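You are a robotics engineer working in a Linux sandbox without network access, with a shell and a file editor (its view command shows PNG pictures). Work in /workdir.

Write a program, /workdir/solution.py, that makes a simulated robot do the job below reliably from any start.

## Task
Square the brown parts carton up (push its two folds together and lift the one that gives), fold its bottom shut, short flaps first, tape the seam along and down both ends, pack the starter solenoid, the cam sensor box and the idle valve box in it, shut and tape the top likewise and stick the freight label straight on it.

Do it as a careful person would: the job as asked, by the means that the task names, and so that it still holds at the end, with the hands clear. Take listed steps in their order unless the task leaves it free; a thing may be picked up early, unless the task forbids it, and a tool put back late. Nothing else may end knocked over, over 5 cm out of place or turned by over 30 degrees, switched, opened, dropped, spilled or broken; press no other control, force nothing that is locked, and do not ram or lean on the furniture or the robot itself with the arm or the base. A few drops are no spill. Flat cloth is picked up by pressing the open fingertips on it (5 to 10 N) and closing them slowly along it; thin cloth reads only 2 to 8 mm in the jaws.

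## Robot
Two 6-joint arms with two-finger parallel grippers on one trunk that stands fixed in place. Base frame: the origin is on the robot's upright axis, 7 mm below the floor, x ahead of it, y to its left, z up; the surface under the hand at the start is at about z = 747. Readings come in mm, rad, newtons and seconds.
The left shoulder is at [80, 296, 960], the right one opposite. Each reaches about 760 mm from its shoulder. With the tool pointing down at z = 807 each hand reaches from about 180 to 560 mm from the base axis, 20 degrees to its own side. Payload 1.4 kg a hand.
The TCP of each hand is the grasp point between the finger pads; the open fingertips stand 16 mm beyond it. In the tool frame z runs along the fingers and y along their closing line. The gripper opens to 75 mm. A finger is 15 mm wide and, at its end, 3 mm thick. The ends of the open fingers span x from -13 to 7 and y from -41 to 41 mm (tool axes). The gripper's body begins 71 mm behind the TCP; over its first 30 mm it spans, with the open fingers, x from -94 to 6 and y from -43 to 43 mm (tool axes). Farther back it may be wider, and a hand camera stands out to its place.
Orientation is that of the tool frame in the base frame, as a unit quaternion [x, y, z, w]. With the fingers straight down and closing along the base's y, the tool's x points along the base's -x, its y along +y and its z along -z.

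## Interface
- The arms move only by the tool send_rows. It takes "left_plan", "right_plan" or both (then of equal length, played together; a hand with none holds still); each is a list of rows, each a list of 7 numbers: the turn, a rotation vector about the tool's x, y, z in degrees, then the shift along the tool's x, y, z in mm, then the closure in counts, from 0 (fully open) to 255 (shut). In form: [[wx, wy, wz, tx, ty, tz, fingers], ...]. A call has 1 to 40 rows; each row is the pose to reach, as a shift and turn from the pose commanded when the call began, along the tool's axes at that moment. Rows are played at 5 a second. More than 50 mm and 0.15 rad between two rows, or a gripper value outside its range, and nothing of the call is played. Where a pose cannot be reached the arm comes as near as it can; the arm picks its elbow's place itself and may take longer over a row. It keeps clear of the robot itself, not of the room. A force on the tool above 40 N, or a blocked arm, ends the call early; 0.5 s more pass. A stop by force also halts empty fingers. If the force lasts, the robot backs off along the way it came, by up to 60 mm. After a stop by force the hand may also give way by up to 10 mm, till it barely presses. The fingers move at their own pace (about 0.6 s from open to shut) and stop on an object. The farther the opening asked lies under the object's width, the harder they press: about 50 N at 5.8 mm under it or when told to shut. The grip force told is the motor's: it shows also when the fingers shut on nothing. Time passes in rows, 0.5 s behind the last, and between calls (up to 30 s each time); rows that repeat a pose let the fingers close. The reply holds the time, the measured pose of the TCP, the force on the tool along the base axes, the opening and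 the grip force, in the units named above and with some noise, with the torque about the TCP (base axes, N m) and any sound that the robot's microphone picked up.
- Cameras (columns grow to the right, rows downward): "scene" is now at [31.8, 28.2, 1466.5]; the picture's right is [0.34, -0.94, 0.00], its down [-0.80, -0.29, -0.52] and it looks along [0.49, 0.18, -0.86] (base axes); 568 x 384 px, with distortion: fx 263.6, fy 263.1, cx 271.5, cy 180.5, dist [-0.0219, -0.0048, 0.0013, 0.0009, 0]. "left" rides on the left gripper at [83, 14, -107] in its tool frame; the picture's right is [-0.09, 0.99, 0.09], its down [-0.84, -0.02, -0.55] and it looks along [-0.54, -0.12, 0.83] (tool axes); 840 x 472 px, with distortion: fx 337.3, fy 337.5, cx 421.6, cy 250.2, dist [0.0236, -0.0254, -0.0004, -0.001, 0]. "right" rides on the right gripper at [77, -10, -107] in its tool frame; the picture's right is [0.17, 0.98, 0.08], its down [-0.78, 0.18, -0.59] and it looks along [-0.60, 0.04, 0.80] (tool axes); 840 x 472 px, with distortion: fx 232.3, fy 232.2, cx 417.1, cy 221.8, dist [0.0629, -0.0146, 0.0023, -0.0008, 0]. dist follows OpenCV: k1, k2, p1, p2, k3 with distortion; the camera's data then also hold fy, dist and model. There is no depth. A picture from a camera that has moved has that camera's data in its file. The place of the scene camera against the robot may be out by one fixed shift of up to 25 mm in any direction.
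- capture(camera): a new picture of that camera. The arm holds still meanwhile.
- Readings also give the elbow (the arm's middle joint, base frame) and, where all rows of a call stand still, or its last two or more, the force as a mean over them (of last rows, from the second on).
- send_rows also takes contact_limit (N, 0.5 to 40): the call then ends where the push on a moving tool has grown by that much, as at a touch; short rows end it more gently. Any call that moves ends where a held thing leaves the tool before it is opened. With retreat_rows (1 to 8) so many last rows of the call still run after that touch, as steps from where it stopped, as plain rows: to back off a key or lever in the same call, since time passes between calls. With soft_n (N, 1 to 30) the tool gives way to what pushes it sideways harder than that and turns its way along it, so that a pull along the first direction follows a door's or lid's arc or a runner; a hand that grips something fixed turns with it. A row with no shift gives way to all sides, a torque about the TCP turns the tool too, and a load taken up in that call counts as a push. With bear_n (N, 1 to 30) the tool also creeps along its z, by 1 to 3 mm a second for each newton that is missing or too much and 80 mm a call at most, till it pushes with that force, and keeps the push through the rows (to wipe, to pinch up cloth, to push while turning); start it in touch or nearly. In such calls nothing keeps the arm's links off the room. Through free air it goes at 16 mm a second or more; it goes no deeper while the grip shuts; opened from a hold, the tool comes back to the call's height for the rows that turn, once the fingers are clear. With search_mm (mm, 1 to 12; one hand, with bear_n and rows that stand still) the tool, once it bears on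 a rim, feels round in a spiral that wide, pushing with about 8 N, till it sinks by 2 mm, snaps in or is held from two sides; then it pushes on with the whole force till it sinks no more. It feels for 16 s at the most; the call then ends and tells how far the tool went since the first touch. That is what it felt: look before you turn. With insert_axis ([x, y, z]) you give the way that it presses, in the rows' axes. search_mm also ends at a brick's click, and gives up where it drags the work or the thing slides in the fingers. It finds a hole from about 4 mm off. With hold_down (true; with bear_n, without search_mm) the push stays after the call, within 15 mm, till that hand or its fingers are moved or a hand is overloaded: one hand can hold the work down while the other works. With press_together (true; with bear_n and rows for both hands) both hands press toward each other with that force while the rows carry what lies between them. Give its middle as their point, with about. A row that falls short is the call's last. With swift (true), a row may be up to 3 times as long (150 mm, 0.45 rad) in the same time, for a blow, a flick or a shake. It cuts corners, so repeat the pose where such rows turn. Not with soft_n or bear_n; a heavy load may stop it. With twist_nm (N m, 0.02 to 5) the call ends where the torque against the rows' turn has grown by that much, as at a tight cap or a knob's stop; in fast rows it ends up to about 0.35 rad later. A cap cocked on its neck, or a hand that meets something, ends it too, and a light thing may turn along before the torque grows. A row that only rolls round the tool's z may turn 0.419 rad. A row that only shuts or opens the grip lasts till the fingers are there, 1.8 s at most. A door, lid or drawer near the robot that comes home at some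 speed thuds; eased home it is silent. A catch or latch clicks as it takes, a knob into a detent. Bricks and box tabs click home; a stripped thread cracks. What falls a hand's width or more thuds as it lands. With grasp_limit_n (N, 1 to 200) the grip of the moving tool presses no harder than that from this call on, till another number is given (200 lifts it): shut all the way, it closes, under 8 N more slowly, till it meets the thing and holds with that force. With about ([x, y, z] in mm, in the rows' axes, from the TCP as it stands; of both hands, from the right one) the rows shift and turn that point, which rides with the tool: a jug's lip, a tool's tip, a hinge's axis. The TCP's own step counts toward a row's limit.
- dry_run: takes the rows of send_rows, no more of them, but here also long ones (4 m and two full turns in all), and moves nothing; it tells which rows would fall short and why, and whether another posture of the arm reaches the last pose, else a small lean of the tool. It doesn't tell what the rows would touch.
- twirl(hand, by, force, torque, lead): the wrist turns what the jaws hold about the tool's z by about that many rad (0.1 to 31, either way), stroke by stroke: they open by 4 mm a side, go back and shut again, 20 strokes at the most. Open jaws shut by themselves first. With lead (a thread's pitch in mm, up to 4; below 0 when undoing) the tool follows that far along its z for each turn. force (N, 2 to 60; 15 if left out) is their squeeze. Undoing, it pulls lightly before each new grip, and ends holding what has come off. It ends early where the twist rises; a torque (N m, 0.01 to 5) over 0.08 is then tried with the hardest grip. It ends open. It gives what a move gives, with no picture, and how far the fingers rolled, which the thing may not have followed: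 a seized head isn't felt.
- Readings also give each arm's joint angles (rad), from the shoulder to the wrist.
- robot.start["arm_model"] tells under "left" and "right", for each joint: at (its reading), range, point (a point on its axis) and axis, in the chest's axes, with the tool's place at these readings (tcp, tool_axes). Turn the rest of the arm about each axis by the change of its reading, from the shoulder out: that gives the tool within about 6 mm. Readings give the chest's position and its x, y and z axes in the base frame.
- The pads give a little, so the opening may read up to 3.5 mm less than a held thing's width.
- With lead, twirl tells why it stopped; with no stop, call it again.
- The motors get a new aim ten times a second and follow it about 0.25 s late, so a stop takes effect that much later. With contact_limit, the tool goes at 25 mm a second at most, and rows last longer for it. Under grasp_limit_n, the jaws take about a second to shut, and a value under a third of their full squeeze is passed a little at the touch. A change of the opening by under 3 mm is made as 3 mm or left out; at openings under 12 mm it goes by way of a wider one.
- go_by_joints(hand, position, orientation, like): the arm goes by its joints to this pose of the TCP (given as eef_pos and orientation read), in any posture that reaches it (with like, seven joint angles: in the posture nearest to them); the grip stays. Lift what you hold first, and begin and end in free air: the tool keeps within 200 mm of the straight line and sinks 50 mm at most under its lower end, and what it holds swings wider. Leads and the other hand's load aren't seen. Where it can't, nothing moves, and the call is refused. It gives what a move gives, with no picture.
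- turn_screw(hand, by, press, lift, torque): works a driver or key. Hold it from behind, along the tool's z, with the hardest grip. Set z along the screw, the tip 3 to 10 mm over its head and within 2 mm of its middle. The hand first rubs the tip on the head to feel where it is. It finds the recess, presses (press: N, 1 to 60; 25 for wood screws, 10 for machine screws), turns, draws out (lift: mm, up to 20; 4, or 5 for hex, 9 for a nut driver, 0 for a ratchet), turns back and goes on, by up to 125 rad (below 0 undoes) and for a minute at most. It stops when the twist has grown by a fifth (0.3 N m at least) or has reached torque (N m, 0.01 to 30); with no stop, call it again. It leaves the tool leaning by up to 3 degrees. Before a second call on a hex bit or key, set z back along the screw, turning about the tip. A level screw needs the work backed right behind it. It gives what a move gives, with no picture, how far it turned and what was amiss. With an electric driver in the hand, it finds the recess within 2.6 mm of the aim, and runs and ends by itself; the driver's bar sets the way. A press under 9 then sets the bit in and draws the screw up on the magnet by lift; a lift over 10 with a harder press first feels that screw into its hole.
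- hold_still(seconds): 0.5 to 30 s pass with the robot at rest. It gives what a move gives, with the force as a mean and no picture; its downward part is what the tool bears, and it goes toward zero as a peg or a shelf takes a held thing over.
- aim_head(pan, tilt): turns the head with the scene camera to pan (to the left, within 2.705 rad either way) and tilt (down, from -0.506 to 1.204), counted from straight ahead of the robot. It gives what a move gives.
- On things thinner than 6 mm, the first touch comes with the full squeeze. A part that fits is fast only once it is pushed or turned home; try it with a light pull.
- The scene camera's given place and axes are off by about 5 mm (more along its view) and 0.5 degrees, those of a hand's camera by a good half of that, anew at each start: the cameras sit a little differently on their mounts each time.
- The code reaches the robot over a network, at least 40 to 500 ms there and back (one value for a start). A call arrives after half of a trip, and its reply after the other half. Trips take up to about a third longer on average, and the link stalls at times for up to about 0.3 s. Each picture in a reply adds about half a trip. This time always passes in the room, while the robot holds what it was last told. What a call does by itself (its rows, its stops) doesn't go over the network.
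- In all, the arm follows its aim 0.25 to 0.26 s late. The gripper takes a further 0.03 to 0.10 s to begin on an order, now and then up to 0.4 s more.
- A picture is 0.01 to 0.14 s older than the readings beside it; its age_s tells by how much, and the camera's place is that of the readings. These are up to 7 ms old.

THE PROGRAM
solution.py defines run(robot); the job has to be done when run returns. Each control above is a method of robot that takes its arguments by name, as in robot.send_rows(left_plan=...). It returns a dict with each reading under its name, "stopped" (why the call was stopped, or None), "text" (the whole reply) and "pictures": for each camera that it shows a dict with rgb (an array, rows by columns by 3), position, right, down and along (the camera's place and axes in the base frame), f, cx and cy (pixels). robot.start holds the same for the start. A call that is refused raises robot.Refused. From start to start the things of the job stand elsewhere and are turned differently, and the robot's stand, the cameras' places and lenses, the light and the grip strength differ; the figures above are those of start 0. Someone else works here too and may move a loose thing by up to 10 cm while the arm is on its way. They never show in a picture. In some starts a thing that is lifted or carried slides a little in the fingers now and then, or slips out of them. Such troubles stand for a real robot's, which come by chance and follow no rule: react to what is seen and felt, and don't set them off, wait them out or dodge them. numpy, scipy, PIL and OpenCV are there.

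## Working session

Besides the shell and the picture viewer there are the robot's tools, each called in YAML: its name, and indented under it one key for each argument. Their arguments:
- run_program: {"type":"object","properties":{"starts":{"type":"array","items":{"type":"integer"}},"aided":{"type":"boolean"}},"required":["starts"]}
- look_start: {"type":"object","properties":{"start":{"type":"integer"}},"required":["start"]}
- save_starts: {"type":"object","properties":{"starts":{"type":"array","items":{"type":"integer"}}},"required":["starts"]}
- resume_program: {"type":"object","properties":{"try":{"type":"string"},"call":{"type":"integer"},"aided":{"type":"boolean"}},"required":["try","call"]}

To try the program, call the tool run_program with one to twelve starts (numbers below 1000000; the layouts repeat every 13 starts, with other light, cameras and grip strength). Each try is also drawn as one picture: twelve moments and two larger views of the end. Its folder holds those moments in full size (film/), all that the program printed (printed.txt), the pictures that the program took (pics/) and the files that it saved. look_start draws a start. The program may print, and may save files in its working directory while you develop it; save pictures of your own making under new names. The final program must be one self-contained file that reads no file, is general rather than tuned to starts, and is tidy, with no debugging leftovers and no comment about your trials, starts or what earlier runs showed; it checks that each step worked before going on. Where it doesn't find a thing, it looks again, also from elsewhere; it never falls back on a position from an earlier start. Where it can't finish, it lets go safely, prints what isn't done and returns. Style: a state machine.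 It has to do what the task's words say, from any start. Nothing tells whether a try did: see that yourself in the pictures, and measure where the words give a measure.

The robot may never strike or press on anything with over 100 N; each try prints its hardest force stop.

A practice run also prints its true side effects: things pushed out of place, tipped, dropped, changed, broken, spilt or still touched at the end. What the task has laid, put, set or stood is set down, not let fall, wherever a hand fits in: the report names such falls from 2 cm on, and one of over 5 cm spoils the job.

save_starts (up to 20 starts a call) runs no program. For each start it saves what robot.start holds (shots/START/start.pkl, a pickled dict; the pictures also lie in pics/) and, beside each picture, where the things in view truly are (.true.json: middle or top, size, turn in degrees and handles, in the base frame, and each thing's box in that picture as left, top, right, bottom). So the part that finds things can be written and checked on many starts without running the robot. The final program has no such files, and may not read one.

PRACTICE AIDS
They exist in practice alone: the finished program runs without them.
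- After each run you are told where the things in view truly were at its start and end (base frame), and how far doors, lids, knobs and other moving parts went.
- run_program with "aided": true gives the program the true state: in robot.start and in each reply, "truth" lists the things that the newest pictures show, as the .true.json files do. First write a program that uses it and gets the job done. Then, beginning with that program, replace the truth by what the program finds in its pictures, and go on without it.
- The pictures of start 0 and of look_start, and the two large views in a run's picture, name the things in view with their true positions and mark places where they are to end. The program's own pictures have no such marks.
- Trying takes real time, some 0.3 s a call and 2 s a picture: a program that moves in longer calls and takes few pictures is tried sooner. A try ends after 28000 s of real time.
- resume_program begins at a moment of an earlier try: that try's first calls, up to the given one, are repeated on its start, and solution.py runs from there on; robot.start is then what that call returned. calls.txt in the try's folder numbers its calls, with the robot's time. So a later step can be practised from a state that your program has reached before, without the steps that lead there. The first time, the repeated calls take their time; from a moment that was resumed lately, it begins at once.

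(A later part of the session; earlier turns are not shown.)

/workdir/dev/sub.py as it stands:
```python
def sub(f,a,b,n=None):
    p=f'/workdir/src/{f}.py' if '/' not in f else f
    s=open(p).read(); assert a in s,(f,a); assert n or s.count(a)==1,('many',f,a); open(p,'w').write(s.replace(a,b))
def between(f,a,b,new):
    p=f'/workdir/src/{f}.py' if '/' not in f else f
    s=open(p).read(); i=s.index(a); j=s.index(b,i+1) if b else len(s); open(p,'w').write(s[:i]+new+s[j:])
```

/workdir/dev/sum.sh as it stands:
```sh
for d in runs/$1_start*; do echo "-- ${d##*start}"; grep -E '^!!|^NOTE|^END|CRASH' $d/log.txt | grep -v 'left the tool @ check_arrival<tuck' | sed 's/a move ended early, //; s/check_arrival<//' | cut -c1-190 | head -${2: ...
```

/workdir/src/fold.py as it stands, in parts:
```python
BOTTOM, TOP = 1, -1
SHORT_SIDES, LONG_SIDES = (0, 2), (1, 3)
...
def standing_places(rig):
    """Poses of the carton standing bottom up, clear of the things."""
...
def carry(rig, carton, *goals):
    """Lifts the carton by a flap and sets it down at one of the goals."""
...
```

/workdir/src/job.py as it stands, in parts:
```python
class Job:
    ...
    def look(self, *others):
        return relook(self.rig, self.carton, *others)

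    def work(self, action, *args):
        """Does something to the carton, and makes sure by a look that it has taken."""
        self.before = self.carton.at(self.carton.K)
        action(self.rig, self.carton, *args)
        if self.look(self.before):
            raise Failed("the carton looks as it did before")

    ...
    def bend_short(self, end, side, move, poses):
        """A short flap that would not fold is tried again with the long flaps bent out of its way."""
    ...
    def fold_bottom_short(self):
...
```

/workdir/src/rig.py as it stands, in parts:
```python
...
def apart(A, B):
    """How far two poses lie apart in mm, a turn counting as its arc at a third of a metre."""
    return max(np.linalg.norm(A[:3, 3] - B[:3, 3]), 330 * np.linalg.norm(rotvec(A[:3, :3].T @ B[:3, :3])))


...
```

```bash
cd /workdir && D=$(ls -d runs/*_start114 | tail -1); cat $D/log.txt | cut -c1-170; grep flare $D/moves.txt
```

```text
89  seen 0 [471 -98 113] d [-1 0 -1] 77 [0 0 0 0] [87] | W=78  |[569 -79 875] y112 t90
== 89 fold_bottom_short 0 199 s cpu 1
89 bend 1 0
!! 97 something keeps a flap from folding @ bend<bend_short<fold_bottom_short<step
== 97 fold_bottom_short 1 220 s cpu 1
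102  seen 0 [488 -107 116] d [17 -10 3] 87 [9 0 0 0] [71 69] | W=88  |[579 -70 875] y115 t90
102  place settle [440 -110 135] 22
102 carry [440 -110 135]
113  seen 0 [444 -111 139] d [4 -1 4] 84 [9 0 0 0] [28] |  |[518 -49 875] y138 t90
113 flare 1
130  seen 0 [448 -113 139] d [4 -2 0] 84 [9 0 0 0] [73] |  |[521 -50 875] y138 t90
130 bend 1 0
140  seen 0 [450 -114 141] d [2 -1 2] 89 [33 0 0 0] [77 77] |  |[516 -44 875] y140 t90
140 tuck 0 1
140 steady 1
140 steady 1
!! 145 a short flap has not gone in @ tuck<fold_bottom_short<step<run
== 145 fold_bottom_short 2 327 s cpu 8
147  seen 0 [502 -156 149] d [52 -42 8] 87 [33 0 0 0] [5 7] |  |[558 -80 875] y149 t90
147 tuck 0 0
147 steady 1
147 steady 1
!! 152 a short flap has not gone in @ tuck<fold_bottom_short<step<run
== 152 fold_bottom_short 3 352 s cpu 14
154  seen 0 [549 -200 161] d [46 -43 12] 84 [33 0 0 0] [10 9] |  |[586 -116 875] y161 t90
154 carry [440 -110 90] [440 -110 105]
165  seen 0 [442 -103 107] d [2 7 2] 86 [33 0 0 0] [84] | W=87 rb=25 |[538 -79 875] y106 t90
165 tuck 0 1
165 steady 1
165 steady 1
184  seen 0 [443 -104 107] d [2 -1 0] 87 [88 0 0 0] [94 94] | W=88  |[539 -79 875] y105 t90
184 bend 1 2
!! 192 something keeps a flap from folding @ bend<bend_short<fold_bottom_short<step
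== 192 fold_bottom_short 4 436 s cpu 21
197  seen 0 [448 -70 108] d [5 34 1] 87 [88 0 9 0] [92 89] | W=88 rb=84 |[546 -43 875] y106 t90
197 flare 1
214  seen 0 [444 -75 109] d [-5 -5 1] 86 [88 0 9 0] [90] | W=88 rb=84 |[542 -47 875] y108 t90
214 bend 1 2
224  seen 0 [443 -69 110] d [0 6 1] 88 [88 0 23 0] [88 90] | W=90 rb=84 |[538 -37 875] y109 t90
224 tuck 2 0
224 steady 1
243  seen 0 [443 -71 112] d [0 -2 1] 87 [88 0 88 0] [96 92] | W=88 rb=84 |[538 -39 875] y110 t90
== 243 fold_bottom_long 0 541 s cpu 25
243  place settle [480 -105 148] 17
243 carry [480 -105 148]
254  seen 0 [479 -111 147] d [-1 -6 -1] 86 [88 0 88 0] [77] |  |[539 -38 875] y147 t90
254 bend 1 1
264  seen 0 [481 -112 147] d [3 -1 0] 88 [88 31 88 0] [62 63] |  |[540 -38 875] y147 t90
264 press_shut 1 1
270  seen 0 [483 -108 148] d [2 4 1] 87 [88 42 88 0] [84] |  |[543 -33 875] y148 t90
270 bend 1 3
280  seen 0 [485 -110 149] d [2 -3 0] 88 [88 42 88 36] [72 71] |  |[543 -35 875] y148 t90
280 press_shut 1 3
286  seen 0 [489 -111 149] d [4 -1 0] 86 [88 43 88 47] [87] |  |[549 -38 875] y148 t90
END 286 tape_bottom 650 s cpu 33
113 flare 1
  116 pinch<flare l[497 -60 995] d[0 3 1] r[0 0 0] F[-1 2 0] o39.5
  117 pinch<flare l[497 -60 995] d[0 3 1] r[0 0 0] F[-1 0 0] o2.5
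  120 pinch<flare r[452 -211 998] d[0 1 4] r[0 0 0] F[1 2 1] o39.8
  121 pinch<flare r[446 -216 997] d[-6 -4 3] r[-2 1 0] F[-1 0 3] o2.8
  122 flare<bend_short l[509 -47 994] d[-19 -20 6] r[-3 2 -3] F[-3 -2 1] o2.8 r[440 -229 997] d[18 18 9] r[4 -5 -1] F[2 3 0] o2.8
  123 flare<bend_short l[504 -56 995] d[0 -1 2] r[-1 0 0] F[1 -1 0] o2.5 r[447 -221 997] d[2 -1 4] r[1 -1 0] F[0 0 2] o2.8
  124 unpinch<flare l[504 -55 993] d[0 0 0] r[0 0 0] F[0 0 1] o39.5
  125 unpinch<flare l[474 -30 1016] d[0 -1 -1] r[0 0 0] F[-1 0 -1] o39.5
  126 unpinch<flare r[446 -221 996] d[1 -1 2] r[0 0 0] F[0 0 -1] o39.8
  127 unpinch<flare r[429 -206 1031] d[1 -1 -2] r[0 0 0] F[0 0 -1] o39.8
197 flare 1
  200 pinch<flare l[501 2 994] d[-1 3 0] r[0 0 0] F[0 0 1] o39.8
  201 pinch<flare l[501 2 994] d[0 3 1] r[0 0 0] F[-1 1 0] o2.5
  204 pinch<flare r[355 -12 992] d[1 -1 -2] r[0 0 0] F[2 0 0] o40.3
  205 pinch<flare r[345 -16 992] d[-8 -5 -2] r[-1 2 0] F[-1 0 2] o2.5
  206 flare<bend_short l[519 3 993] d[-26 -11 5] r[-1 5 -2] F[-5 -1 0] o2.5 r[336 -18 991] d[27 6 4] r[2 -6 -2] F[5 1 1] o2.5
  207 flare<bend_short l[509 3 995] d[-2 1 1] r[-1 1 -1] F[1 0 1] o2.5 r[344 -14 992] d[0 -1 -1] r[-1 0 0] F[0 0 0] o2.5
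  208 unpinch<flare l[509 3 992] d[-1 1 -1] r[0 0 0] F[0 0 0] o39.5
  209 unpinch<flare l[499 38 1014] d[0 -1 -2] r[0 0 0] F[2 -1 1] o39.5
  210 unpinch<flare r[344 -14 993] d[0 -1 -1] r[-1 0 0] F[0 0 0] o39.5
  211 unpinch<flare r[348 -27 1035] d[0 1 -1] r[0 0 0] F[-1 0 -1] o39.5
```

```bash
cd /workdir && cat > /tmp/e.py <<'E'
exec(open('/workdir/dev/sub.py').read())
between('job','    def fold_bottom_short','    def ready_for_tape','''    def fold_bottom_short(self):
        rig, carton, goals = self.rig, self.carton, standing_places(self.rig)

        def bring_back():
            if min(apart(carton.K, goal) for goal in goals[:2]) > 90:
                carry(rig, carton, *goals[:2])
                self.look()

        for side in SHORT_SIDES:
            if carton.bottom[side] < 70:
                bring_back()
                self.bend_short(BOTTOM, side, carry, goals)
                bring_back()
                self.work(tuck, side, self.tries % 2)
                return "fold_bottom_short"
        return "fold_bottom_long"

''')
E
python3 /tmp/e.py; sed -n '/^def apart/,/^$/p' src/lib0.py; for d in runs/10[358]_start*; do grep -B1 -m1 "== .* fold_bottom_short" $d/log.txt | head -1 | awk '{printf "%s %s %s | ",$4,$5,$6}'; done; echo; (python3 dev/dry.py 10 2 > /tmp/d1.txt 2>&1 &  python3 dev/dry.py 4 9 > /tmp/d2.txt 2>&1; wait; cat /tmp/d1.txt /tmp/d2.txt)
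```

```text
[432 -107 145] | [434 -112 92] | [427 -113 97] | [434 -111 93] | [429 -114 96] | [448 -110 92] | [433 -112 95] | [450 -132 92] | [434 -110 92] | [446 -111 96] | [438 -111 91] | [435 -110 91] | [440 -110 90] | [425 -110 95] | [440 -110 93] | [428 -112 98] | [439 -112 91] | [433 -105 96] | [414 -117 105] | [436 -149 95] | [433 -114 94] | [477 -105 110] | [434 -112 92] | [430 -111 95] | [436 -110 92] | [445 -110 92] | [441 -112 92] | [472 -98 114] | [437 -110 92] | [431 -110 95] | [433 -115 94] | [435 -115 93] | [453 -109 92] | [432 -112 94] | [452 -132 92] | 
The carton is packed, taped and labelled.
10 done 324 937.8 s
## near feeder left -10 send_rows<f<lay_label<stick_label<step
Traceback (most recent call last):
  File "/workdir/dev/dry.py", line 38, in <module>
    JOB=world(s); SPY=JOB.rig.robot=Spy(Fake(JOB.rig)); JOB.TRIES=1
  File "<string>", line 38, in world
  File "<string>", line 26, in world
  File "/workdir/src/job.py", line 65, in find_things
    find(rig, self.gun)
    ~~~~^^^^^^^^^^^^^^^
  File "/workdir/src/find.py", line 349, in find
    if not seek_all_over(rig, thing):
           ~~~~~~~~~~~~~^^^^^^^^^^^^
  File "/workdir/dev/wrap.py", line 43, in <lambda>
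    g=lambda *a,**k:w(f,*a,**k)
                    ~^^^^^^^^^^
  File "/workdir/dev/wrap.py", line 99, in _
    log(SPY.n,name,*[P3(x) if isinstance(x,np.ndarray) and x.shape==(4,4) else x for x in a[2:4] if isinstance(x,int) or isinstance(x,np.ndarray) and x.shape==(4,4)]); return f(*a,**k)
                                                                                                                                                                               ~^^^^^^^^
  File "/workdir/src/find.py", line 342, in seek_all_over
    found = found or (seek(rig, thing, *look_down_on(rig, thing.hand, *spot))
                                        ~~~~~~~~~~~~^^^^^^^^^^^^^^^^^^^^^^^^
  File "/workdir/src/find.py", line 328, in look_down_on
    travel(rig, hand, T, OPEN, rest=3)
    ~~~~~~^^^^^^^^^^^^^^^^^^^^^^^^^^^^
  File "/workdir/src/plan.py", line 99, in travel
    rig.swing(rest=rest, grips={hand: grip}, **{hand: way})
    ~~~~~~~~~^^^^^^^^^^^^^^^^^^^^^^^^^^^^^^^^^^^^^^^^^^^^^^
  File "/workdir/src/rig.py", line 210, in swing
    self.play({h: p + p[-1:] * (count - len(p)) for h, p in paths.items()}, grips)
    ~~~~~~~~~^^^^^^^^^^^^^^^^^^^^^^^^^^^^^^^^^^^^^^^^^^^^^^^^^^^^^^^^^^^^^^^^^^^^^
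  File "/workdir/dev/wrap.py", line 43, in <lambda>
    g=lambda *a,**k:w(f,*a,**k)
                    ~^^^^^^^^^^
  File "/workdir/dev/wrap.py", line 52, in _
    try: return f(rig,paths,*a,**k)
                ~^^^^^^^^^^^^^^^^^^
  File "/workdir/src/rig.py", line 145, in play
    self.reading = self.robot.send_rows(**plans, **options)
                   ^^^^^^^^^^^^^^^^^^^^
AttributeError: type object 'R' has no attribute 'send_rows'
The carton is packed, taped and labelled.
4 done 324 940.4 s
## near feeder left -10 send_rows<f<lay_label<stick_label<step
The carton is packed, taped and labelled.
9 done 333 958.6 s
## near feeder left -9 send_rows<f<lay_label<stick_label<step
```

```bash
cd /workdir && ./mk
```

```text
(no output)
```

run_program:
  starts: [122,123,124,125,126,127,128,129,130,131,132,133]
  aided: true

```text
start 122: the program ran to its end; ended at 1315 s after 486 calls; force stops 0; side effects: none; picture: runs/120_start122/film.png
truly, at the start (base frame, mm): brown parts carton middle [499.0, -122.0, 735.0], turned -95.0 degrees; starter solenoid middle [384.0, 223.0, 757.0], turned 78.0 degrees; brown parts carton inside top [454.0, -118.0, 816.0], turned -95.0 degrees; cam sensor box middle [529.0, 245.0, 752.0], turned 124.0 degrees; idle valve box middle [516.0, 104.0, 756.0], turned 44.0 degrees; freight label middle [635.0, 148.0, 808.0], turned -95.0 degrees; brown parts carton front bottom flap middle [407.0, -115.0, 735.0], turned to 0.0 degrees (shut 90.0, open 0.0); brown parts carton left bottom flap middle [414.0, -80.0, 741.0], turned to 0.0 degrees (shut 90.0, open 0.0); brown parts carton back bottom flap middle [395.0, -274.0, 744.0], turned to 0.0 degrees (shut 90.0, open 0.0); brown parts carton left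 wall middle [501.0, -87.0, 741.0], turned to 2.0 degrees (shut 90.0, open 0.0); brown parts carton back wall middle [486.0, -281.0, 744.0], turned to 178.0 degrees (shut 90.0, open 0.0); brown parts carton left top flap middle [588.0, -94.0, 741.0], turned to 0.0 degrees (shut 90.0, open 0.0); brown parts carton front top flap middle [590.0, -129.0, 735.0], turned to 0.0 degrees (shut 90.0, open 0.0); brown parts carton back top flap middle [577.0, -289.0, 744.0], turned to 0.0 degrees (shut 90.0, open 0.0)
truly, at the end (base frame, mm): brown parts carton middle [596.0, -40.0, 785.0], turned -35.0 degrees; idle valve box middle [485.0, -78.0, 763.0], turned -36.0 degrees; freight label middle [532.0, -136.0, 838.0], turned -124.0 degrees; red tape gun middle [478.0, -537.0, 762.0], turned -40.0 degrees
truly, parts that move: brown parts carton front bottom flap turns from 90 (shut) to 0 (open) degrees: 0 at the start, -0.2 to 90.3 on the way, 90 at the end; brown parts carton left bottom flap turns from 90 (shut) to 0 (open) degrees: 0 at the start, -5.6 to 154.7 on the way, 89.7 at the end; brown parts carton back bottom flap turns from 90 (shut) to 0 (open) degrees: 0 at the start, -2 to 90.3 on the way, 90 at the end; brown parts carton left wall turns from 90 (shut) to 0 (open) degrees: 2 at the start, 2 to 135 on the way, 89.1 at the end; brown parts carton back wall turns from 90 (shut) to 0 (open) degrees: 178 at the start, 45 to 178 on the way, 90.9 at the end; brown parts carton left top flap turns from 90 (shut) to 0 (open) degrees: 0 at the start, -4.1 to 111.3 on the way, 89.9 at the end; brown parts carton front top flap turns from 90 (shut) to 0 (open) degrees: 0 at the start, -0.1 to 90.3 on the way, 90.2 at the end; brown parts carton back top flap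 turns from 90 (shut) to 0 (open) degrees: 0 at the start, -1.5 to 90.3 on the way, 90.2 at the end
The carton is packed, taped and labelled.

start 123: the program ran to its end; ended at 1359 s after 461 calls; force stops 0; side effects: none; picture: runs/120_start123/film.png
truly, at the start (base frame, mm): starter solenoid middle [554.0, 126.0, 767.0], turned 176.0 degrees; brown parts carton inside top [459.0, -88.0, 828.0], turned -112.0 degrees; cam sensor box middle [575.0, 363.0, 765.0], turned -165.0 degrees; idle valve box middle [439.0, 149.0, 770.0], turned -160.0 degrees; freight label middle [680.0, 131.0, 819.0], turned -93.0 degrees; brown parts carton back bottom flap middle [356.0, -220.0, 755.0], turned to 0.0 degrees (shut 90.0, open 0.0); brown parts carton front bottom flap middle [415.0, -71.0, 746.0], turned to 0.0 degrees (shut 90.0, open 0.0); brown parts carton left bottom flap middle [432.0, -40.0, 753.0], turned to 0.0 degrees (shut 90.0, open 0.0); brown parts carton right bottom flap middle [347.0, -254.0, 749.0], turned to -0.0 degrees (shut 90.0, open 0.0); brown parts carton back wall middle [441.0, -253.0, 755.0], turned to 178.0 degrees (shut 90.0, open 0.0); brown parts carton left wall middle [513.0, -72.0, 753.0], turned to 2.0 degrees (shut 90.0, open 0.0); brown parts carton back top flap middle [526.0, -287.0, 755.0], turned to 0.0 degrees (shut 90.0, open 0.0); brown parts carton front top flap middle [585.0, -139.0, 746.0], turned to 0.0 degrees (shut 90.0, open 0.0); brown parts carton left top flap middle [594.0, -104.0, 753.0], turned to 0.0 degrees (shut 90.0, open 0.0)
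truly, at the end (base frame, mm): brown parts carton middle [604.0, -41.0, 796.0], turned -37.0 degrees; idle valve box middle [498.0, -64.0, 777.0], turned 147.0 degrees; freight label middle [540.0, -133.0, 849.0], turned -127.0 degrees
truly, parts that move: brown parts carton back bottom flap turns from 90 (shut) to 0 (open) degrees: 0 at the start, -2.5 to 90.3 on the way, 90 at the end; brown parts carton front bottom flap turns from 90 (shut) to 0 (open) degrees: 0 at the start, 0 to 90.3 on the way, 90 at the end; brown parts carton left bottom flap turns from 90 (shut) to 0 (open) degrees: 0 at the start, -5.7 to 155.9 on the way, 89.7 at the end; brown parts carton right bottom flap turns from 90 (shut) to 0 (open) degrees: -0 at the start, -0 to 153.8 on the way, 89.7 at the end; brown parts carton back wall turns from 90 (shut) to 0 (open) degrees: 178 at the start, 45 to 178 on the way, 90.8 at the end; brown parts carton left wall turns from 90 (shut) to 0 (open) degrees: 2 at the start, 2 to 135 on the way, 89.2 at the end; brown parts carton back top flap turns from 90 (shut) to 0 (open) degrees: 0 at the start, -2.1 to 90.3 on the way, 90.2 at the end; brown parts carton front top flap turns from 90 (shut) to 0 (open) degrees: 0 at the start, -0.2 to 90.3 on the way, 90.2 at the end
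The carton is packed, taped and labelled.

start 124: the program ran to its end; ended at 1315 s after 496 calls; force stops 0; side effects: none; picture: runs/120_start124/film.png
truly, at the start (base frame, mm): brown parts carton middle [504.0, -144.0, 750.0], turned -112.0 degrees; starter solenoid middle [422.0, 299.0, 772.0], turned 122.0 degrees; brown parts carton inside top [463.0, -127.0, 831.0], turned -112.0 degrees; cam sensor box middle [339.0, 111.0, 769.0], turned 102.0 degrees; idle valve box middle [445.0, 78.0, 774.0], turned -4.0 degrees; freight label middle [569.0, 213.0, 823.0], turned -103.0 degrees; brown parts carton back bottom flap middle [360.0, -258.0, 759.0], turned to 0.0 degrees (shut 90.0, open 0.0); brown parts carton front bottom flap middle [420.0, -110.0, 750.0], turned to 0.0 degrees (shut 90.0, open 0.0); brown parts carton left bottom flap middle [436.0, -79.0, 756.0], turned to 0.0 degrees (shut 90.0, open 0.0); brown parts carton back wall middle [445.0, -292.0, 759.0], turned to 178.0 degrees (shut 90.0, open 0.0); brown parts carton left wall middle [517.0, -111.0, 756.0], turned to 2.0 degrees (shut 90.0, open 0.0); brown parts carton back top flap middle [530.0, -326.0, 759.0], turned to 0.0 degrees (shut 90.0, open 0.0); brown parts carton front top flap middle [589.0, -178.0, 750.0], turned to 0.0 degrees (shut 90.0, open 0.0); brown parts carton left top flap middle [599.0, -144.0, 756.0], turned to 0.0 degrees (shut 90.0, open 0.0); red tape gun middle [454.0, -516.0, 777.0], turned 42.0 degrees
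truly, at the end (base frame, mm): brown parts carton middle [549.0, -39.0, 800.0], turned -35.0 degrees; brown parts carton inside top [502.0, -106.0, 756.0], turned -35.0 degrees; idle valve box middle [445.0, -75.0, 781.0], turned -34.0 degrees; freight label middle [484.0, -137.0, 853.0], turned -124.0 degrees; red tape gun middle [452.0, -521.0, 777.0], turned 42.0 degrees; label feeder middle [594.0, 207.0, 785.0], turned -103.0 degrees
truly, parts that move: brown parts carton back bottom flap turns from 90 (shut) to 0 (open) degrees: 0 at the start, -2.7 to 90.3 on the way, 90 at the end; brown parts carton front bottom flap turns from 90 (shut) to 0 (open) degrees: 0 at the start, 0 to 90.3 on the way, 90 at the end; brown parts carton left bottom flap turns from 90 (shut) to 0 (open) degrees: 0 at the start, -5.6 to 154.4 on the way, 89.7 at the end; brown parts carton back wall turns from 90 (shut) to 0 (open) degrees: 178 at the start, 45 to 178 on the way, 90.8 at the end; brown parts carton left wall turns from 90 (shut) to 0 (open) degrees: 2 at the start, 2 to 135 on the way, 89.2 at the end; brown parts carton back top flap turns from 90 (shut) to 0 (open) degrees: 0 at the start, -3 to 90.3 on the way, 90.2 at the end; brown parts carton front top flap turns from 90 (shut) to 0 (open) degrees: 0 at the start, 0 to 90.3 on the way, 90.2 at the end; brown parts carton left top flap turns from 90 (shut) to 0 (open) degrees: 0 at the start, -1.1 to 114.1 on the way, 89.9 at the end
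Trouble in taping the top: a move ended early, stopped in row 7 (right hand): the held thing left the tool.
The carton is packed, taped and labelled.

start 125: the program ran to its end; ended at 1329 s after 505 calls; force stops 0; side effects: none; picture: runs/120_start125/film.png
truly, at the start (base frame, mm): brown parts carton middle [378.0, -123.0, 734.0], turned -96.0 degrees; starter solenoid middle [320.0, 281.0, 756.0], turned 68.0 degrees; brown parts carton inside top [334.0, -118.0, 816.0], turned -96.0 degrees; cam sensor box middle [309.0, 148.0, 752.0], turned 46.0 degrees; idle valve box middle [412.0, 137.0, 757.0], turned 110.0 degrees; freight label middle [549.0, 137.0, 808.0], turned -69.0 degrees; brown parts carton left wall middle [382.0, -88.0, 741.0], turned to 2.0 degrees (shut 90.0, open 0.0); brown parts carton back wall middle [362.0, -282.0, 744.0], turned to 178.0 degrees (shut 90.0, open 0.0); brown parts carton front bottom flap middle [287.0, -113.0, 734.0], turned to 0.0 degrees (shut 90.0, open 0.0); brown parts carton left bottom flap middle [295.0, -79.0, 741.0], turned to 0.0 degrees (shut 90.0, open 0.0); brown parts carton back bottom flap middle [271.0, -272.0, 744.0], turned to 0.0 degrees (shut 90.0, open 0.0); brown parts carton front top flap middle [469.0, -132.0, 734.0], turned to 0.0 degrees (shut 90.0, open 0.0); brown parts carton left top flap middle [469.0, -97.0, 741.0], turned to 0.0 degrees (shut 90.0, open 0.0); brown parts carton back top flap middle [453.0, -291.0, 744.0], turned to 0.0 degrees (shut 90.0, open 0.0); red tape gun middle [470.0, -464.0, 761.0], turned -20.0 degrees; label feeder middle [574.0, 146.0, 770.0], turned -69.0 degrees
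truly, at the end (base frame, mm): brown parts carton middle [495.0, -81.0, 785.0], turned -43.0 degrees; idle valve box middle [403.0, -92.0, 764.0], turned 139.0 degrees; freight label middle [419.0, -170.0, 837.0], turned -132.0 degrees; red tape gun middle [467.0, -463.0, 761.0], turned -20.0 degrees; label feeder middle [574.0, 146.0, 770.0], turned -69.0 degrees
truly, parts that move: brown parts carton left wall turns from 90 (shut) to 0 (open) degrees: 2 at the start, 2 to 135 on the way, 87.6 at the end; brown parts carton back wall turns from 90 (shut) to 0 (open) degrees: 178 at the start, 45 to 178 on the way, 92.4 at the end; brown parts carton front bottom flap turns from 90 (shut) to 0 (open) degrees: 0 at the start, -0.1 to 90.3 on the way, 90 at the end; brown parts carton left bottom flap turns from 90 (shut) to 0 (open) degrees: 0 at the start, -5.8 to 155.1 on the way, 89.7 at the end; brown parts carton back bottom flap turns from 90 (shut) to 0 (open) degrees: 0 at the start, -2.3 to 90.3 on the way, 90 at the end; brown parts carton front top flap turns from 90 (shut) to 0 (open) degrees: 0 at the start, -1.3 to 90.3 on the way, 90.2 at the end; brown parts carton left top flap turns from 90 (shut) to 0 (open) degrees: 0 at the start, -0.9 to 114.3 on the way, 89.9 at the end; brown parts carton back top flap turns from 90 (shut) to 0 (open) degrees: 0 at the start, -1.4 to 90.3 on the way, 90.2 at the end
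Trouble in packing the parts: the starter solenoid is not in the hand as it should be.
The carton is packed, taped and labelled.

start 126: the program ran to its end; ended at 1426 s after 480 calls; force stops 0; side effects: none; picture: runs/120_start126/film.png
truly, at the start (base frame, mm): brown parts carton middle [380.0, -138.0, 751.0], turned -95.0 degrees; starter solenoid middle [358.0, 230.0, 772.0], turned -124.0 degrees; brown parts carton inside top [336.0, -134.0, 832.0], turned -95.0 degrees; cam sensor box middle [284.0, 118.0, 770.0], turned 133.0 degrees; idle valve box middle [368.0, 32.0, 776.0], turned 108.0 degrees; freight label middle [517.0, 132.0, 824.0], turned -95.0 degrees; brown parts carton left bottom flap middle [296.0, -96.0, 757.0], turned to 0.0 degrees (shut 90.0, open 0.0); brown parts carton front bottom flap middle [289.0, -130.0, 751.0], turned to 0.0 degrees (shut 90.0, open 0.0); brown parts carton left wall middle [383.0, -103.0, 757.0], turned to 2.0 degrees (shut 90.0, open 0.0); brown parts carton left top flap middle [470.0, -110.0, 757.0], turned to 0.0 degrees (shut 90.0, open 0.0); brown parts carton back bottom flap middle [276.0, -290.0, 760.0], turned to 0.0 degrees (shut 90.0, open 0.0); label feeder middle [543.0, 130.0, 786.0], turned -95.0 degrees; brown parts carton front top flap middle [471.0, -145.0, 751.0], turned to 0.0 degrees (shut 90.0, open 0.0); brown parts carton back wall middle [367.0, -297.0, 760.0], turned to 178.0 degrees (shut 90.0, open 0.0); brown parts carton back top flap middle [458.0, -304.0, 760.0], turned to 0.0 degrees (shut 90.0, open 0.0)
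truly, at the end (base frame, mm): idle valve box middle [428.0, -64.0, 783.0], turned -39.0 degrees; freight label middle [452.0, -130.0, 854.0], turned -127.0 degrees; red tape gun middle [375.0, -542.0, 778.0], turned 2.0 degrees; label feeder middle [543.0, 130.0, 786.0], turned -94.0 degrees
truly, parts that move: brown parts carton left bottom flap turns from 90 (shut) to 0 (open) degrees: 0 at the start, -5.5 to 156.1 on the way, 89.7 at the end; brown parts carton front bottom flap turns from 90 (shut) to 0 (open) degrees: 0 at the start, 0 to 90.3 on the way, 90 at the end; brown parts carton left wall turns from 90 (shut) to 0 (open) degrees: 2 at the start, 2 to 135 on the way, 89 at the end; brown parts carton left top flap turns from 90 (shut) to 0 (open) degrees: 0 at the start, -0.3 to 114.6 on the way, 89.9 at the end; brown parts carton back bottom flap turns from 90 (shut) to 0 (open) degrees: 0 at the start, -2.5 to 90.3 on the way, 90 at the end; brown parts carton front top flap turns from 90 (shut) to 0 (open) degrees: 0 at the start, -2.1 to 90.3 on the way, 90.2 at the end; brown parts carton back wall turns from 90 (shut) to 0 (open) degrees: 178 at the start, 45 to 178 on the way, 91 at the end; brown parts carton back top flap turns from 90 (shut) to 0 (open) degrees: 0 at the start, -2.2 to 90.3 on the way, 90.2 at the end
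The carton is packed, taped and labelled.

start 127: the program ran to its end; ended at 1254 s after 480 calls; force stops 0; side effects: none; picture: runs/120_start127/film.png
truly, at the start (base frame, mm): starter solenoid middle [401.0, 238.0, 767.0], turned -20.0 degrees; brown parts carton inside top [364.0, 24.0, 827.0], turned -108.0 degrees; cam sensor box middle [281.0, 241.0, 763.0], turned 118.0 degrees; idle valve box middle [336.0, 362.0, 768.0], turned -166.0 degrees; freight label middle [487.0, 390.0, 819.0], turned -82.0 degrees; brown parts carton front bottom flap middle [320.0, 38.0, 745.0], turned to 0.0 degrees (shut 90.0, open 0.0); brown parts carton left bottom flap middle [334.0, 70.0, 752.0], turned to 0.0 degrees (shut 90.0, open 0.0); brown parts carton back bottom flap middle [271.0, -114.0, 755.0], turned to 0.0 degrees (shut 90.0, open 0.0); brown parts carton left wall middle [417.0, 43.0, 752.0], turned to 2.0 degrees (shut 90.0, open 0.0); brown parts carton back wall middle [358.0, -142.0, 755.0], turned to 178.0 degrees (shut 90.0, open 0.0); brown parts carton front top flap middle [494.0, -18.0, 745.0], turned to 0.0 degrees (shut 90.0, open 0.0); brown parts carton left top flap middle [501.0, 16.0, 752.0], turned to 0.0 degrees (shut 90.0, open 0.0); brown parts carton back top flap middle [444.0, -170.0, 755.0], turned to 0.0 degrees (shut 90.0, open 0.0); label feeder middle [512.0, 394.0, 781.0], turned -82.0 degrees
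truly, at the end (base frame, mm): brown parts carton middle [577.0, -106.0, 796.0], turned -44.0 degrees; idle valve box middle [460.0, -131.0, 775.0], turned 138.0 degrees; freight label middle [550.0, -139.0, 848.0], turned -133.0 degrees; label feeder middle [512.0, 394.0, 781.0], turned -82.0 degrees
truly, parts that move: brown parts carton front bottom flap turns from 90 (shut) to 0 (open) degrees: 0 at the start, 0 to 90.3 on the way, 90 at the end; brown parts carton left bottom flap turns from 90 (shut) to 0 (open) degrees: 0 at the start, -5.8 to 156.5 on the way, 89.7 at the end; brown parts carton back bottom flap turns from 90 (shut) to 0 (open) degrees: 0 at the start, -4.4 to 90.3 on the way, 90 at the end; brown parts carton left wall turns from 90 (shut) to 0 (open) degrees: 2 at the start, 2 to 135 on the way, 89.2 at the end; brown parts carton back wall turns from 90 (shut) to 0 (open) degrees: 178 at the start, 45 to 178 on the way, 90.8 at the end; brown parts carton front top flap turns from 90 (shut) to 0 (open) degrees: 0 at the start, 0 to 90.3 on the way, 90.2 at the end; brown parts carton left top flap turns from 90 (shut) to 0 (open) degrees: 0 at the start, -1.9 to 114.1 on the way, 90 at the end; brown parts carton back top flap turns from 90 (shut) to 0 (open) degrees: 0 at the start, -1.6 to 90.3 on the way, 90.2 at the end
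Trouble in packing the parts: the cam sensor box is not in the hand as it should be.
The carton is packed, taped and labelled.

start 128: the program ran to its end; ended at 1383 s after 534 calls; force stops 0; side effects: none; picture: runs/120_start128/film.png
truly, at the start (base frame, mm): brown parts carton middle [411.0, -131.0, 740.0], turned -90.0 degrees; starter solenoid middle [385.0, 127.0, 763.0], turned -130.0 degrees; brown parts carton inside top [367.0, -130.0, 822.0], turned -90.0 degrees; cam sensor box middle [608.0, 79.0, 757.0], turned 121.0 degrees; idle valve box middle [451.0, 251.0, 762.0], turned -146.0 degrees; freight label middle [647.0, 199.0, 814.0], turned -113.0 degrees; brown parts carton left bottom flap middle [324.0, -95.0, 747.0], turned to 0.0 degrees (shut 90.0, open 0.0); brown parts carton front bottom flap middle [320.0, -130.0, 740.0], turned to 0.0 degrees (shut 90.0, open 0.0); brown parts carton left wall middle [412.0, -96.0, 747.0], turned to 2.0 degrees (shut 90.0, open 0.0); brown parts carton left top flap middle [499.0, -96.0, 747.0], turned to 0.0 degrees (shut 90.0, open 0.0); brown parts carton back bottom flap middle [319.0, -290.0, 750.0], turned to 0.0 degrees (shut 90.0, open 0.0); brown parts carton front top flap middle [503.0, -131.0, 740.0], turned to 0.0 degrees (shut 90.0, open 0.0); brown parts carton back wall middle [410.0, -291.0, 750.0], turned to 178.0 degrees (shut 90.0, open 0.0); brown parts carton back top flap middle [501.0, -291.0, 750.0], turned to 0.0 degrees (shut 90.0, open 0.0)
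truly, at the end (base frame, mm): brown parts carton middle [584.0, 18.0, 791.0], turned -32.0 degrees; brown parts carton inside top [540.0, -51.0, 746.0], turned -32.0 degrees; idle valve box middle [474.0, -36.0, 769.0], turned 153.0 degrees; freight label middle [525.0, -84.0, 843.0], turned -122.0 degrees; red tape gun middle [511.0, -533.0, 767.0], turned 41.0 degrees
truly, parts that move: brown parts carton left bottom flap turns from 90 (shut) to 0 (open) degrees: 0 at the start, -5.5 to 156.3 on the way, 89.7 at the end; brown parts carton front bottom flap turns from 90 (shut) to 0 (open) degrees: 0 at the start, 0 to 90.3 on the way, 90 at the end; brown parts carton left wall turns from 90 (shut) to 0 (open) degrees: 2 at the start, 2 to 135 on the way, 89.3 at the end; brown parts carton left top flap turns from 90 (shut) to 0 (open) degrees: 0 at the start, -2.9 to 112.6 on the way, 89.9 at the end; brown parts carton back bottom flap turns from 90 (shut) to 0 (open) degrees: 0 at the start, -2.4 to 90.3 on the way, 90 at the end; brown parts carton front top flap turns from 90 (shut) to 0 (open) degrees: 0 at the start, -0.1 to 90.3 on the way, 90.2 at the end; brown parts carton back wall turns from 90 (shut) to 0 (open) degrees: 178 at the start, 45 to 178 on the way, 90.7 at the end; brown parts carton back top flap turns from 90 (shut) to 0 (open) degrees: 0 at the start, -1.8 to 90.3 on the way, 90.2 at the end
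Trouble in squaring the carton up: the carton's folds have not given.
The carton is packed, taped and labelled.

start 129: the program ran to its end; ended at 1624 s after 562 calls; force stops 0; side effects: none; picture: runs/120_start129/film.png
truly, at the start (base frame, mm): brown parts carton middle [414.0, -91.0, 748.0], turned -92.0 degrees; starter solenoid middle [389.0, 261.0, 768.0], turned 132.0 degrees; brown parts carton inside top [370.0, -90.0, 829.0], turned -92.0 degrees; cam sensor box middle [354.0, 73.0, 765.0], turned -13.0 degrees; idle valve box middle [506.0, 108.0, 770.0], turned 21.0 degrees; freight label middle [529.0, 262.0, 821.0], turned -101.0 degrees; brown parts carton front bottom flap middle [323.0, -88.0, 748.0], turned to 0.0 degrees (shut 90.0, open 0.0); brown parts carton left bottom flap middle [328.0, -53.0, 754.0], turned to 0.0 degrees (shut 90.0, open 0.0); brown parts carton back bottom flap middle [317.0, -248.0, 757.0], turned to 0.0 degrees (shut 90.0, open 0.0); brown parts carton left wall middle [416.0, -56.0, 754.0], turned to 2.0 degrees (shut 90.0, open 0.0); brown parts carton back wall middle [408.0, -251.0, 757.0], turned to 178.0 degrees (shut 90.0, open 0.0); label feeder middle [554.0, 257.0, 783.0], turned -101.0 degrees; brown parts carton front top flap middle [506.0, -95.0, 748.0], turned to 0.0 degrees (shut 90.0, open 0.0); brown parts carton left top flap middle [503.0, -60.0, 754.0], turned to 0.0 degrees (shut 90.0, open 0.0); brown parts carton back top flap middle [500.0, -255.0, 757.0], turned to 0.0 degrees (shut 90.0, open 0.0)
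truly, at the end (base frame, mm): brown parts carton middle [548.0, -66.0, 798.0], turned -39.0 degrees; idle valve box middle [436.0, -93.0, 777.0], turned -33.0 degrees; freight label middle [476.0, -161.0, 851.0], turned -129.0 degrees; label feeder middle [554.0, 257.0, 783.0], turned -101.0 degrees; red tape gun middle [445.0, -501.0, 775.0], turned -36.0 degrees
truly, parts that move: brown parts carton front bottom flap turns from 90 (shut) to 0 (open) degrees: 0 at the start, 0 to 90.3 on the way, 90 at the end; brown parts carton left bottom flap turns from 90 (shut) to 0 (open) degrees: 0 at the start, -5.5 to 158.1 on the way, 89.7 at the end; brown parts carton back bottom flap turns from 90 (shut) to 0 (open) degrees: 0 at the start, -3.3 to 90.3 on the way, 90 at the end; brown parts carton left wall turns from 90 (shut) to 0 (open) degrees: 2 at the start, 2 to 135 on the way, 89.1 at the end; brown parts carton back wall turns from 90 (shut) to 0 (open) degrees: 178 at the start, 45 to 178 on the way, 90.9 at the end; brown parts carton front top flap turns from 90 (shut) to 0 (open) degrees: 0 at the start, -1.8 to 90.3 on the way, 90.2 at the end; brown parts carton left top flap turns from 90 (shut) to 0 (open) degrees: 0 at the start, -0.6 to 112 on the way, 89.9 at the end; brown parts carton back top flap turns from 90 (shut) to 0 (open) degrees: 0 at the start, -0.9 to 90.3 on the way, 90.2 at the end
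Trouble in folding the long top flaps: the carton does not come to where the hands can work on it.
The carton is packed, taped and labelled.

start 130: the program ran to its end; ended at 1295 s after 503 calls; force stops 0; side effects: none; picture: runs/120_start130/film.png
truly, at the start (base frame, mm): brown parts carton middle [472.0, -12.0, 748.0], turned -106.0 degrees; starter solenoid middle [343.0, 258.0, 771.0], turned -37.0 degrees; brown parts carton inside top [429.0, 1.0, 830.0], turned -106.0 degrees; cam sensor box middle [445.0, 380.0, 765.0], turned 40.0 degrees; idle valve box middle [448.0, 286.0, 770.0], turned -88.0 degrees; freight label middle [559.0, 237.0, 822.0], turned -125.0 degrees; brown parts carton back bottom flap middle [340.0, -140.0, 758.0], turned to 0.0 degrees (shut 90.0, open 0.0); brown parts carton front bottom flap middle [384.0, 14.0, 748.0], turned to 0.0 degrees (shut 90.0, open 0.0); brown parts carton left bottom flap middle [397.0, 46.0, 755.0], turned to 0.0 degrees (shut 90.0, open 0.0); brown parts carton back wall middle [427.0, -165.0, 758.0], turned to 178.0 degrees (shut 90.0, open 0.0); label feeder middle [580.0, 222.0, 784.0], turned -125.0 degrees; brown parts carton left wall middle [481.0, 22.0, 755.0], turned to 2.0 degrees (shut 90.0, open 0.0); brown parts carton back top flap middle [515.0, -191.0, 758.0], turned to 0.0 degrees (shut 90.0, open 0.0); brown parts carton front top flap middle [559.0, -37.0, 748.0], turned to 0.0 degrees (shut 90.0, open 0.0); brown parts carton left top flap middle [565.0, -2.0, 755.0], turned to 0.0 degrees (shut 90.0, open 0.0)
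truly, at the end (base frame, mm): brown parts carton middle [538.0, -34.0, 799.0], turned -38.0 degrees; idle valve box middle [424.0, -71.0, 777.0], turned 142.0 degrees; freight label middle [469.0, -130.0, 852.0], turned -127.0 degrees; label feeder middle [580.0, 222.0, 784.0], turned -125.0 degrees
truly, parts that move: brown parts carton back bottom flap turns from 90 (shut) to 0 (open) degrees: 0 at the start, -2.5 to 90.3 on the way, 90 at the end; brown parts carton front bottom flap turns from 90 (shut) to 0 (open) degrees: 0 at the start, 0 to 90.3 on the way, 90 at the end; brown parts carton left bottom flap turns from 90 (shut) to 0 (open) degrees: 0 at the start, -5.7 to 156.6 on the way, 89.7 at the end; brown parts carton back wall turns from 90 (shut) to 0 (open) degrees: 178 at the start, 45 to 178 on the way, 90.8 at the end; brown parts carton left wall turns from 90 (shut) to 0 (open) degrees: 2 at the start, 2 to 135 on the way, 89.2 at the end; brown parts carton back top flap turns from 90 (shut) to 0 (open) degrees: 0 at the start, -1.4 to 90.3 on the way, 90.2 at the end; brown parts carton front top flap turns from 90 (shut) to 0 (open) degrees: 0 at the start, 0 to 90.3 on the way, 90.2 at the end; brown parts carton left top flap turns from 90 (shut) to 0 (open) degrees: 0 at the start, -3.8 to 112.7 on the way, 89.9 at the end
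Trouble in packing the parts: the starter solenoid is no longer where it was.
Trouble in packing the parts: the starter solenoid is no longer where it was.
Trouble in packing the parts: the starter solenoid is no longer where it was.
The carton is packed, taped and labelled.

start 131: the program ran to its end; ended at 1486 s after 503 calls; force stops 0; side effects: none; picture: runs/120_start131/film.png
truly, at the start (base frame, mm): starter solenoid middle [403.0, 139.0, 761.0], turned -6.0 degrees; brown parts carton inside top [469.0, -158.0, 821.0], turned -121.0 degrees; cam sensor box middle [401.0, 310.0, 757.0], turned 66.0 degrees; idle valve box middle [541.0, 74.0, 762.0], turned 10.0 degrees; freight label middle [493.0, 260.0, 812.0], turned -98.0 degrees; label feeder middle [518.0, 257.0, 775.0], turned -98.0 degrees; brown parts carton left bottom flap middle [450.0, -106.0, 746.0], turned to 0.0 degrees (shut 90.0, open 0.0); brown parts carton front bottom flap middle [429.0, -134.0, 739.0], turned to 0.0 degrees (shut 90.0, open 0.0); brown parts carton back bottom flap middle [347.0, -272.0, 748.0], turned to 0.0 degrees (shut 90.0, open 0.0); brown parts carton right bottom flap middle [333.0, -304.0, 742.0], turned to -0.0 degrees (shut 90.0, open 0.0); brown parts carton left wall middle [525.0, -151.0, 746.0], turned to 2.0 degrees (shut 90.0, open 0.0); brown parts carton back wall middle [426.0, -318.0, 748.0], turned to 178.0 degrees (shut 90.0, open 0.0)
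truly, at the end (base frame, mm): brown parts carton middle [576.0, -94.0, 790.0], turned -42.0 degrees; brown parts carton inside top [522.0, -155.0, 745.0], turned -42.0 degrees; idle valve box middle [461.0, -127.0, 769.0], turned -41.0 degrees; freight label middle [548.0, -131.0, 842.0], turned -132.0 degrees; label feeder middle [518.0, 257.0, 775.0], turned -98.0 degrees; red tape gun middle [397.0, -540.0, 766.0], turned 16.0 degrees
truly, parts that move: brown parts carton left bottom flap turns from 90 (shut) to 0 (open) degrees: 0 at the start, -5.6 to 156.2 on the way, 89.7 at the end; brown parts carton front bottom flap turns from 90 (shut) to 0 (open) degrees: 0 at the start, 0 to 90.3 on the way, 90 at the end; brown parts carton back bottom flap turns from 90 (shut) to 0 (open) degrees: 0 at the start, -2.6 to 90.3 on the way, 90 at the end; brown parts carton right bottom flap turns from 90 (shut) to 0 (open) degrees: -0 at the start, -0 to 156.9 on the way, 89.7 at the end; brown parts carton left wall turns from 90 (shut) to 0 (open) degrees: 2 at the start, 2 to 135 on the way, 89.1 at the end; brown parts carton back wall turns from 90 (shut) to 0 (open) degrees: 178 at the start, 45 to 178 on the way, 90.9 at the end; brown parts carton left top flap turns from 90 (shut) to 0 (open) degrees: 0 at the start, -2 to 114.4 on the way, 89.9 at the end; brown parts carton back top flap turns from 90 (shut) to 0 (open) degrees: 0 at the start, -2.5 to 90.3 on the way, 90.2 at the end
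Trouble in taping the top: a move ended early, stopped in row 6 (right hand): the held thing left the tool.
The carton is packed, taped and labelled.

start 132: the program ran to its end; ended at 1412 s after 528 calls; force stops 0; side effects: none; picture: runs/120_start132/film.png
truly, at the start (base frame, mm): brown parts carton middle [365.0, -111.0, 748.0], turned -109.0 degrees; starter solenoid middle [512.0, 120.0, 770.0], turned -110.0 degrees; brown parts carton inside top [323.0, -96.0, 830.0], turned -109.0 degrees; cam sensor box middle [597.0, 25.0, 766.0], turned 97.0 degrees; idle valve box middle [606.0, 248.0, 771.0], turned -39.0 degrees; freight label middle [737.0, -60.0, 822.0], turned -138.0 degrees; brown parts carton back bottom flap middle [227.0, -233.0, 758.0], turned to 0.0 degrees (shut 90.0, open 0.0); brown parts carton back wall middle [313.0, -262.0, 758.0], turned to 178.0 degrees (shut 90.0, open 0.0); brown parts carton front bottom flap middle [278.0, -81.0, 748.0], turned to 0.0 degrees (shut 90.0, open 0.0); brown parts carton left bottom flap middle [293.0, -49.0, 755.0], turned to 0.0 degrees (shut 90.0, open 0.0); brown parts carton left wall middle [376.0, -78.0, 755.0], turned to 2.0 degrees (shut 90.0, open 0.0); brown parts carton right bottom flap middle [219.0, -267.0, 751.0], turned to -0.0 degrees (shut 90.0, open 0.0); brown parts carton back top flap middle [400.0, -292.0, 758.0], turned to 0.0 degrees (shut 90.0, open 0.0); brown parts carton front top flap middle [451.0, -140.0, 748.0], turned to 0.0 degrees (shut 90.0, open 0.0); brown parts carton left top flap middle [459.0, -106.0, 755.0], turned to 0.0 degrees (shut 90.0, open 0.0); red tape gun middle [241.0, -475.0, 776.0], turned 2.0 degrees
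truly, at the end (base frame, mm): brown parts carton middle [511.0, -79.0, 799.0], turned -42.0 degrees; idle valve box middle [409.0, -115.0, 779.0], turned 136.0 degrees; freight label middle [434.0, -170.0, 851.0], turned -133.0 degrees; red tape gun middle [239.0, -477.0, 776.0], turned 2.0 degrees
truly, parts that move: brown parts carton back bottom flap turns from 90 (shut) to 0 (open) degrees: 0 at the start, -2.5 to 90.3 on the way, 90 at the end; brown parts carton back wall turns from 90 (shut) to 0 (open) degrees: 178 at the start, 45 to 178 on the way, 92.4 at the end; brown parts carton front bottom flap turns from 90 (shut) to 0 (open) degrees: 0 at the start, 0 to 90.3 on the way, 90 at the end; brown parts carton left bottom flap turns from 90 (shut) to 0 (open) degrees: 0 at the start, -5.7 to 154.4 on the way, 89.7 at the end; brown parts carton left wall turns from 90 (shut) to 0 (open) degrees: 2 at the start, 2 to 135 on the way, 87.6 at the end; brown parts carton right bottom flap turns from 90 (shut) to 0 (open) degrees: -0 at the start, -0 to 148.3 on the way, 89.7 at the end; brown parts carton back top flap turns from 90 (shut) to 0 (open) degrees: 0 at the start, -2.3 to 90.3 on the way, 90.2 at the end; brown parts carton front top flap turns from 90 (shut) to 0 (open) degrees: 0 at the start, -1 to 90.3 on the way, 90.2 at the end
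Trouble in taping the bottom: a move ended early, stopped in row 5 (right hand): the held thing left the tool.
Trouble in packing the parts: the cam sensor box does not go down into the carton.
The carton is packed, taped and labelled.

start 133: the program ran to its end; ended at 1225 s after 477 calls; force stops 1, the hardest at 40 N; side effects: none; picture: runs/120_start133/film.png
truly, at the start (base frame, mm): brown parts carton middle [473.0, -12.0, 749.0], turned -85.0 degrees; starter solenoid middle [269.0, 169.0, 771.0], turned -92.0 degrees; brown parts carton inside top [429.0, -16.0, 830.0], turned -85.0 degrees; cam sensor box middle [403.0, 209.0, 767.0], turned -46.0 degrees; idle valve box middle [433.0, 325.0, 772.0], turned -55.0 degrees; freight label middle [591.0, 174.0, 822.0], turned -100.0 degrees; brown parts carton front bottom flap middle [382.0, -20.0, 749.0], turned to 0.0 degrees (shut 90.0, open 0.0); brown parts carton left bottom flap middle [383.0, 15.0, 755.0], turned to 0.0 degrees (shut 90.0, open 0.0); brown parts carton back bottom flap middle [397.0, -179.0, 758.0], turned to 0.0 degrees (shut 90.0, open 0.0); brown parts carton left wall middle [470.0, 23.0, 755.0], turned to 2.0 degrees (shut 90.0, open 0.0); brown parts carton back wall middle [488.0, -171.0, 758.0], turned to 178.0 degrees (shut 90.0, open 0.0); brown parts carton left top flap middle [557.0, 31.0, 755.0], turned to 0.0 degrees (shut 90.0, open 0.0); brown parts carton front top flap middle [564.0, -3.0, 749.0], turned to 0.0 degrees (shut 90.0, open 0.0); brown parts carton back top flap middle [579.0, -163.0, 758.0], turned to 0.0 degrees (shut 90.0, open 0.0)
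truly, at the end (base frame, mm): brown parts carton middle [531.0, -69.0, 799.0], turned -40.0 degrees; brown parts carton inside top [479.0, -132.0, 755.0], turned -40.0 degrees; idle valve box middle [417.0, -103.0, 779.0], turned -39.0 degrees; freight label middle [460.0, -160.0, 852.0], turned -129.0 degrees; red tape gun middle [465.0, -458.0, 776.0], turned 57.0 degrees
truly, parts that move: brown parts carton front bottom flap turns from 90 (shut) to 0 (open) degrees: 0 at the start, -1.5 to 90.3 on the way, 90 at the end; brown parts carton left bottom flap turns from 90 (shut) to 0 (open) degrees: 0 at the start, -5.6 to 154.8 on the way, 89.7 at the end; brown parts carton back bottom flap turns from 90 (shut) to 0 (open) degrees: 0 at the start, -2.3 to 90.3 on the way, 90.1 at the end; brown parts carton left wall turns from 90 (shut) to 0 (open) degrees: 2 at the start, 2 to 135 on the way, 89.2 at the end; brown parts carton back wall turns from 90 (shut) to 0 (open) degrees: 178 at the start, 45 to 178 on the way, 90.8 at the end; brown parts carton left top flap turns from 90 (shut) to 0 (open) degrees: 0 at the start, -1.2 to 112.2 on the way, 89.9 at the end; brown parts carton front top flap turns from 90 (shut) to 0 (open) degrees: 0 at the start, -0.4 to 90.3 on the way, 90.2 at the end; brown parts carton back top flap turns from 90 (shut) to 0 (open) degrees: 0 at the start, -1.7 to 90.3 on the way, 90.2 at the end
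Trouble in folding the long top flaps: a move ended early, stopped in row 15 (right hand): the force on the tool passed its limit at 40 N (the readings are from after the stop).
The carton is packed, taped and labelled.
```

```bash
cd /workdir && bash dev/sum.sh 120
```

```text
-- 122
END 486 done 1315 s cpu 273
-- 123
END 461 done 1359 s cpu 241
-- 124
!! 415 stopped in row 7 (right hand): the held thing left the tool @ travel<reach_for_carton<shut_flaps
END 496 done 1315 s cpu 163
-- 125
!! 258 stopped in row 6 (left hand): the held thing left the tool @ fetch<put_in<pack
!! 259 the starter solenoid is not in the hand as it should be @ check_held<fetch<put_in<pack
END 505 done 1329 s cpu 145
-- 126
END 480 done 1425 s cpu 328
-- 127
!! 269 the cam sensor box is not in the hand as it should be @ check_held<fetch<put_in<pack
END 480 done 1253 s cpu 202
-- 128
!! 71 the carton's folds have not given @ square_up<square<step<run
END 534 done 1383 s cpu 201
-- 129
!! 434 the carton does not come to where the hands can work on it @ settle<ready_for_tape<fold_long<fold_top_long
END 562 done 1623 s cpu 271
-- 130
!! 255 the starter solenoid is no longer where it was @ confirm<fetch<put_in<pack
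!! 262 the starter solenoid is no longer where it was @ confirm<fetch<put_in<pack
!! 269 the starter solenoid is no longer where it was @ confirm<fetch<put_in<pack
END 503 done 1294 s cpu 158
-- 131
!! 418 stopped in row 6 (right hand): the held thing left the tool @ tape<tape<tape_top
END 503 done 1485 s cpu 211
-- 132
!! 203 stopped in row 5 (right hand): the held thing left the tool @ travel<reach_for_carton<shut_flaps
!! 309 the cam sensor box does not go down into the carton @ put_in<pack<step<run
END 528 done 1412 s cpu 191
-- 133
!! 384 stopped in row 15 (right hand): the force on the tool passed its limit at 40 N (the readin @ press_shut<fold_long<fold_top_long
END 477 done 1224 s cpu 94
```

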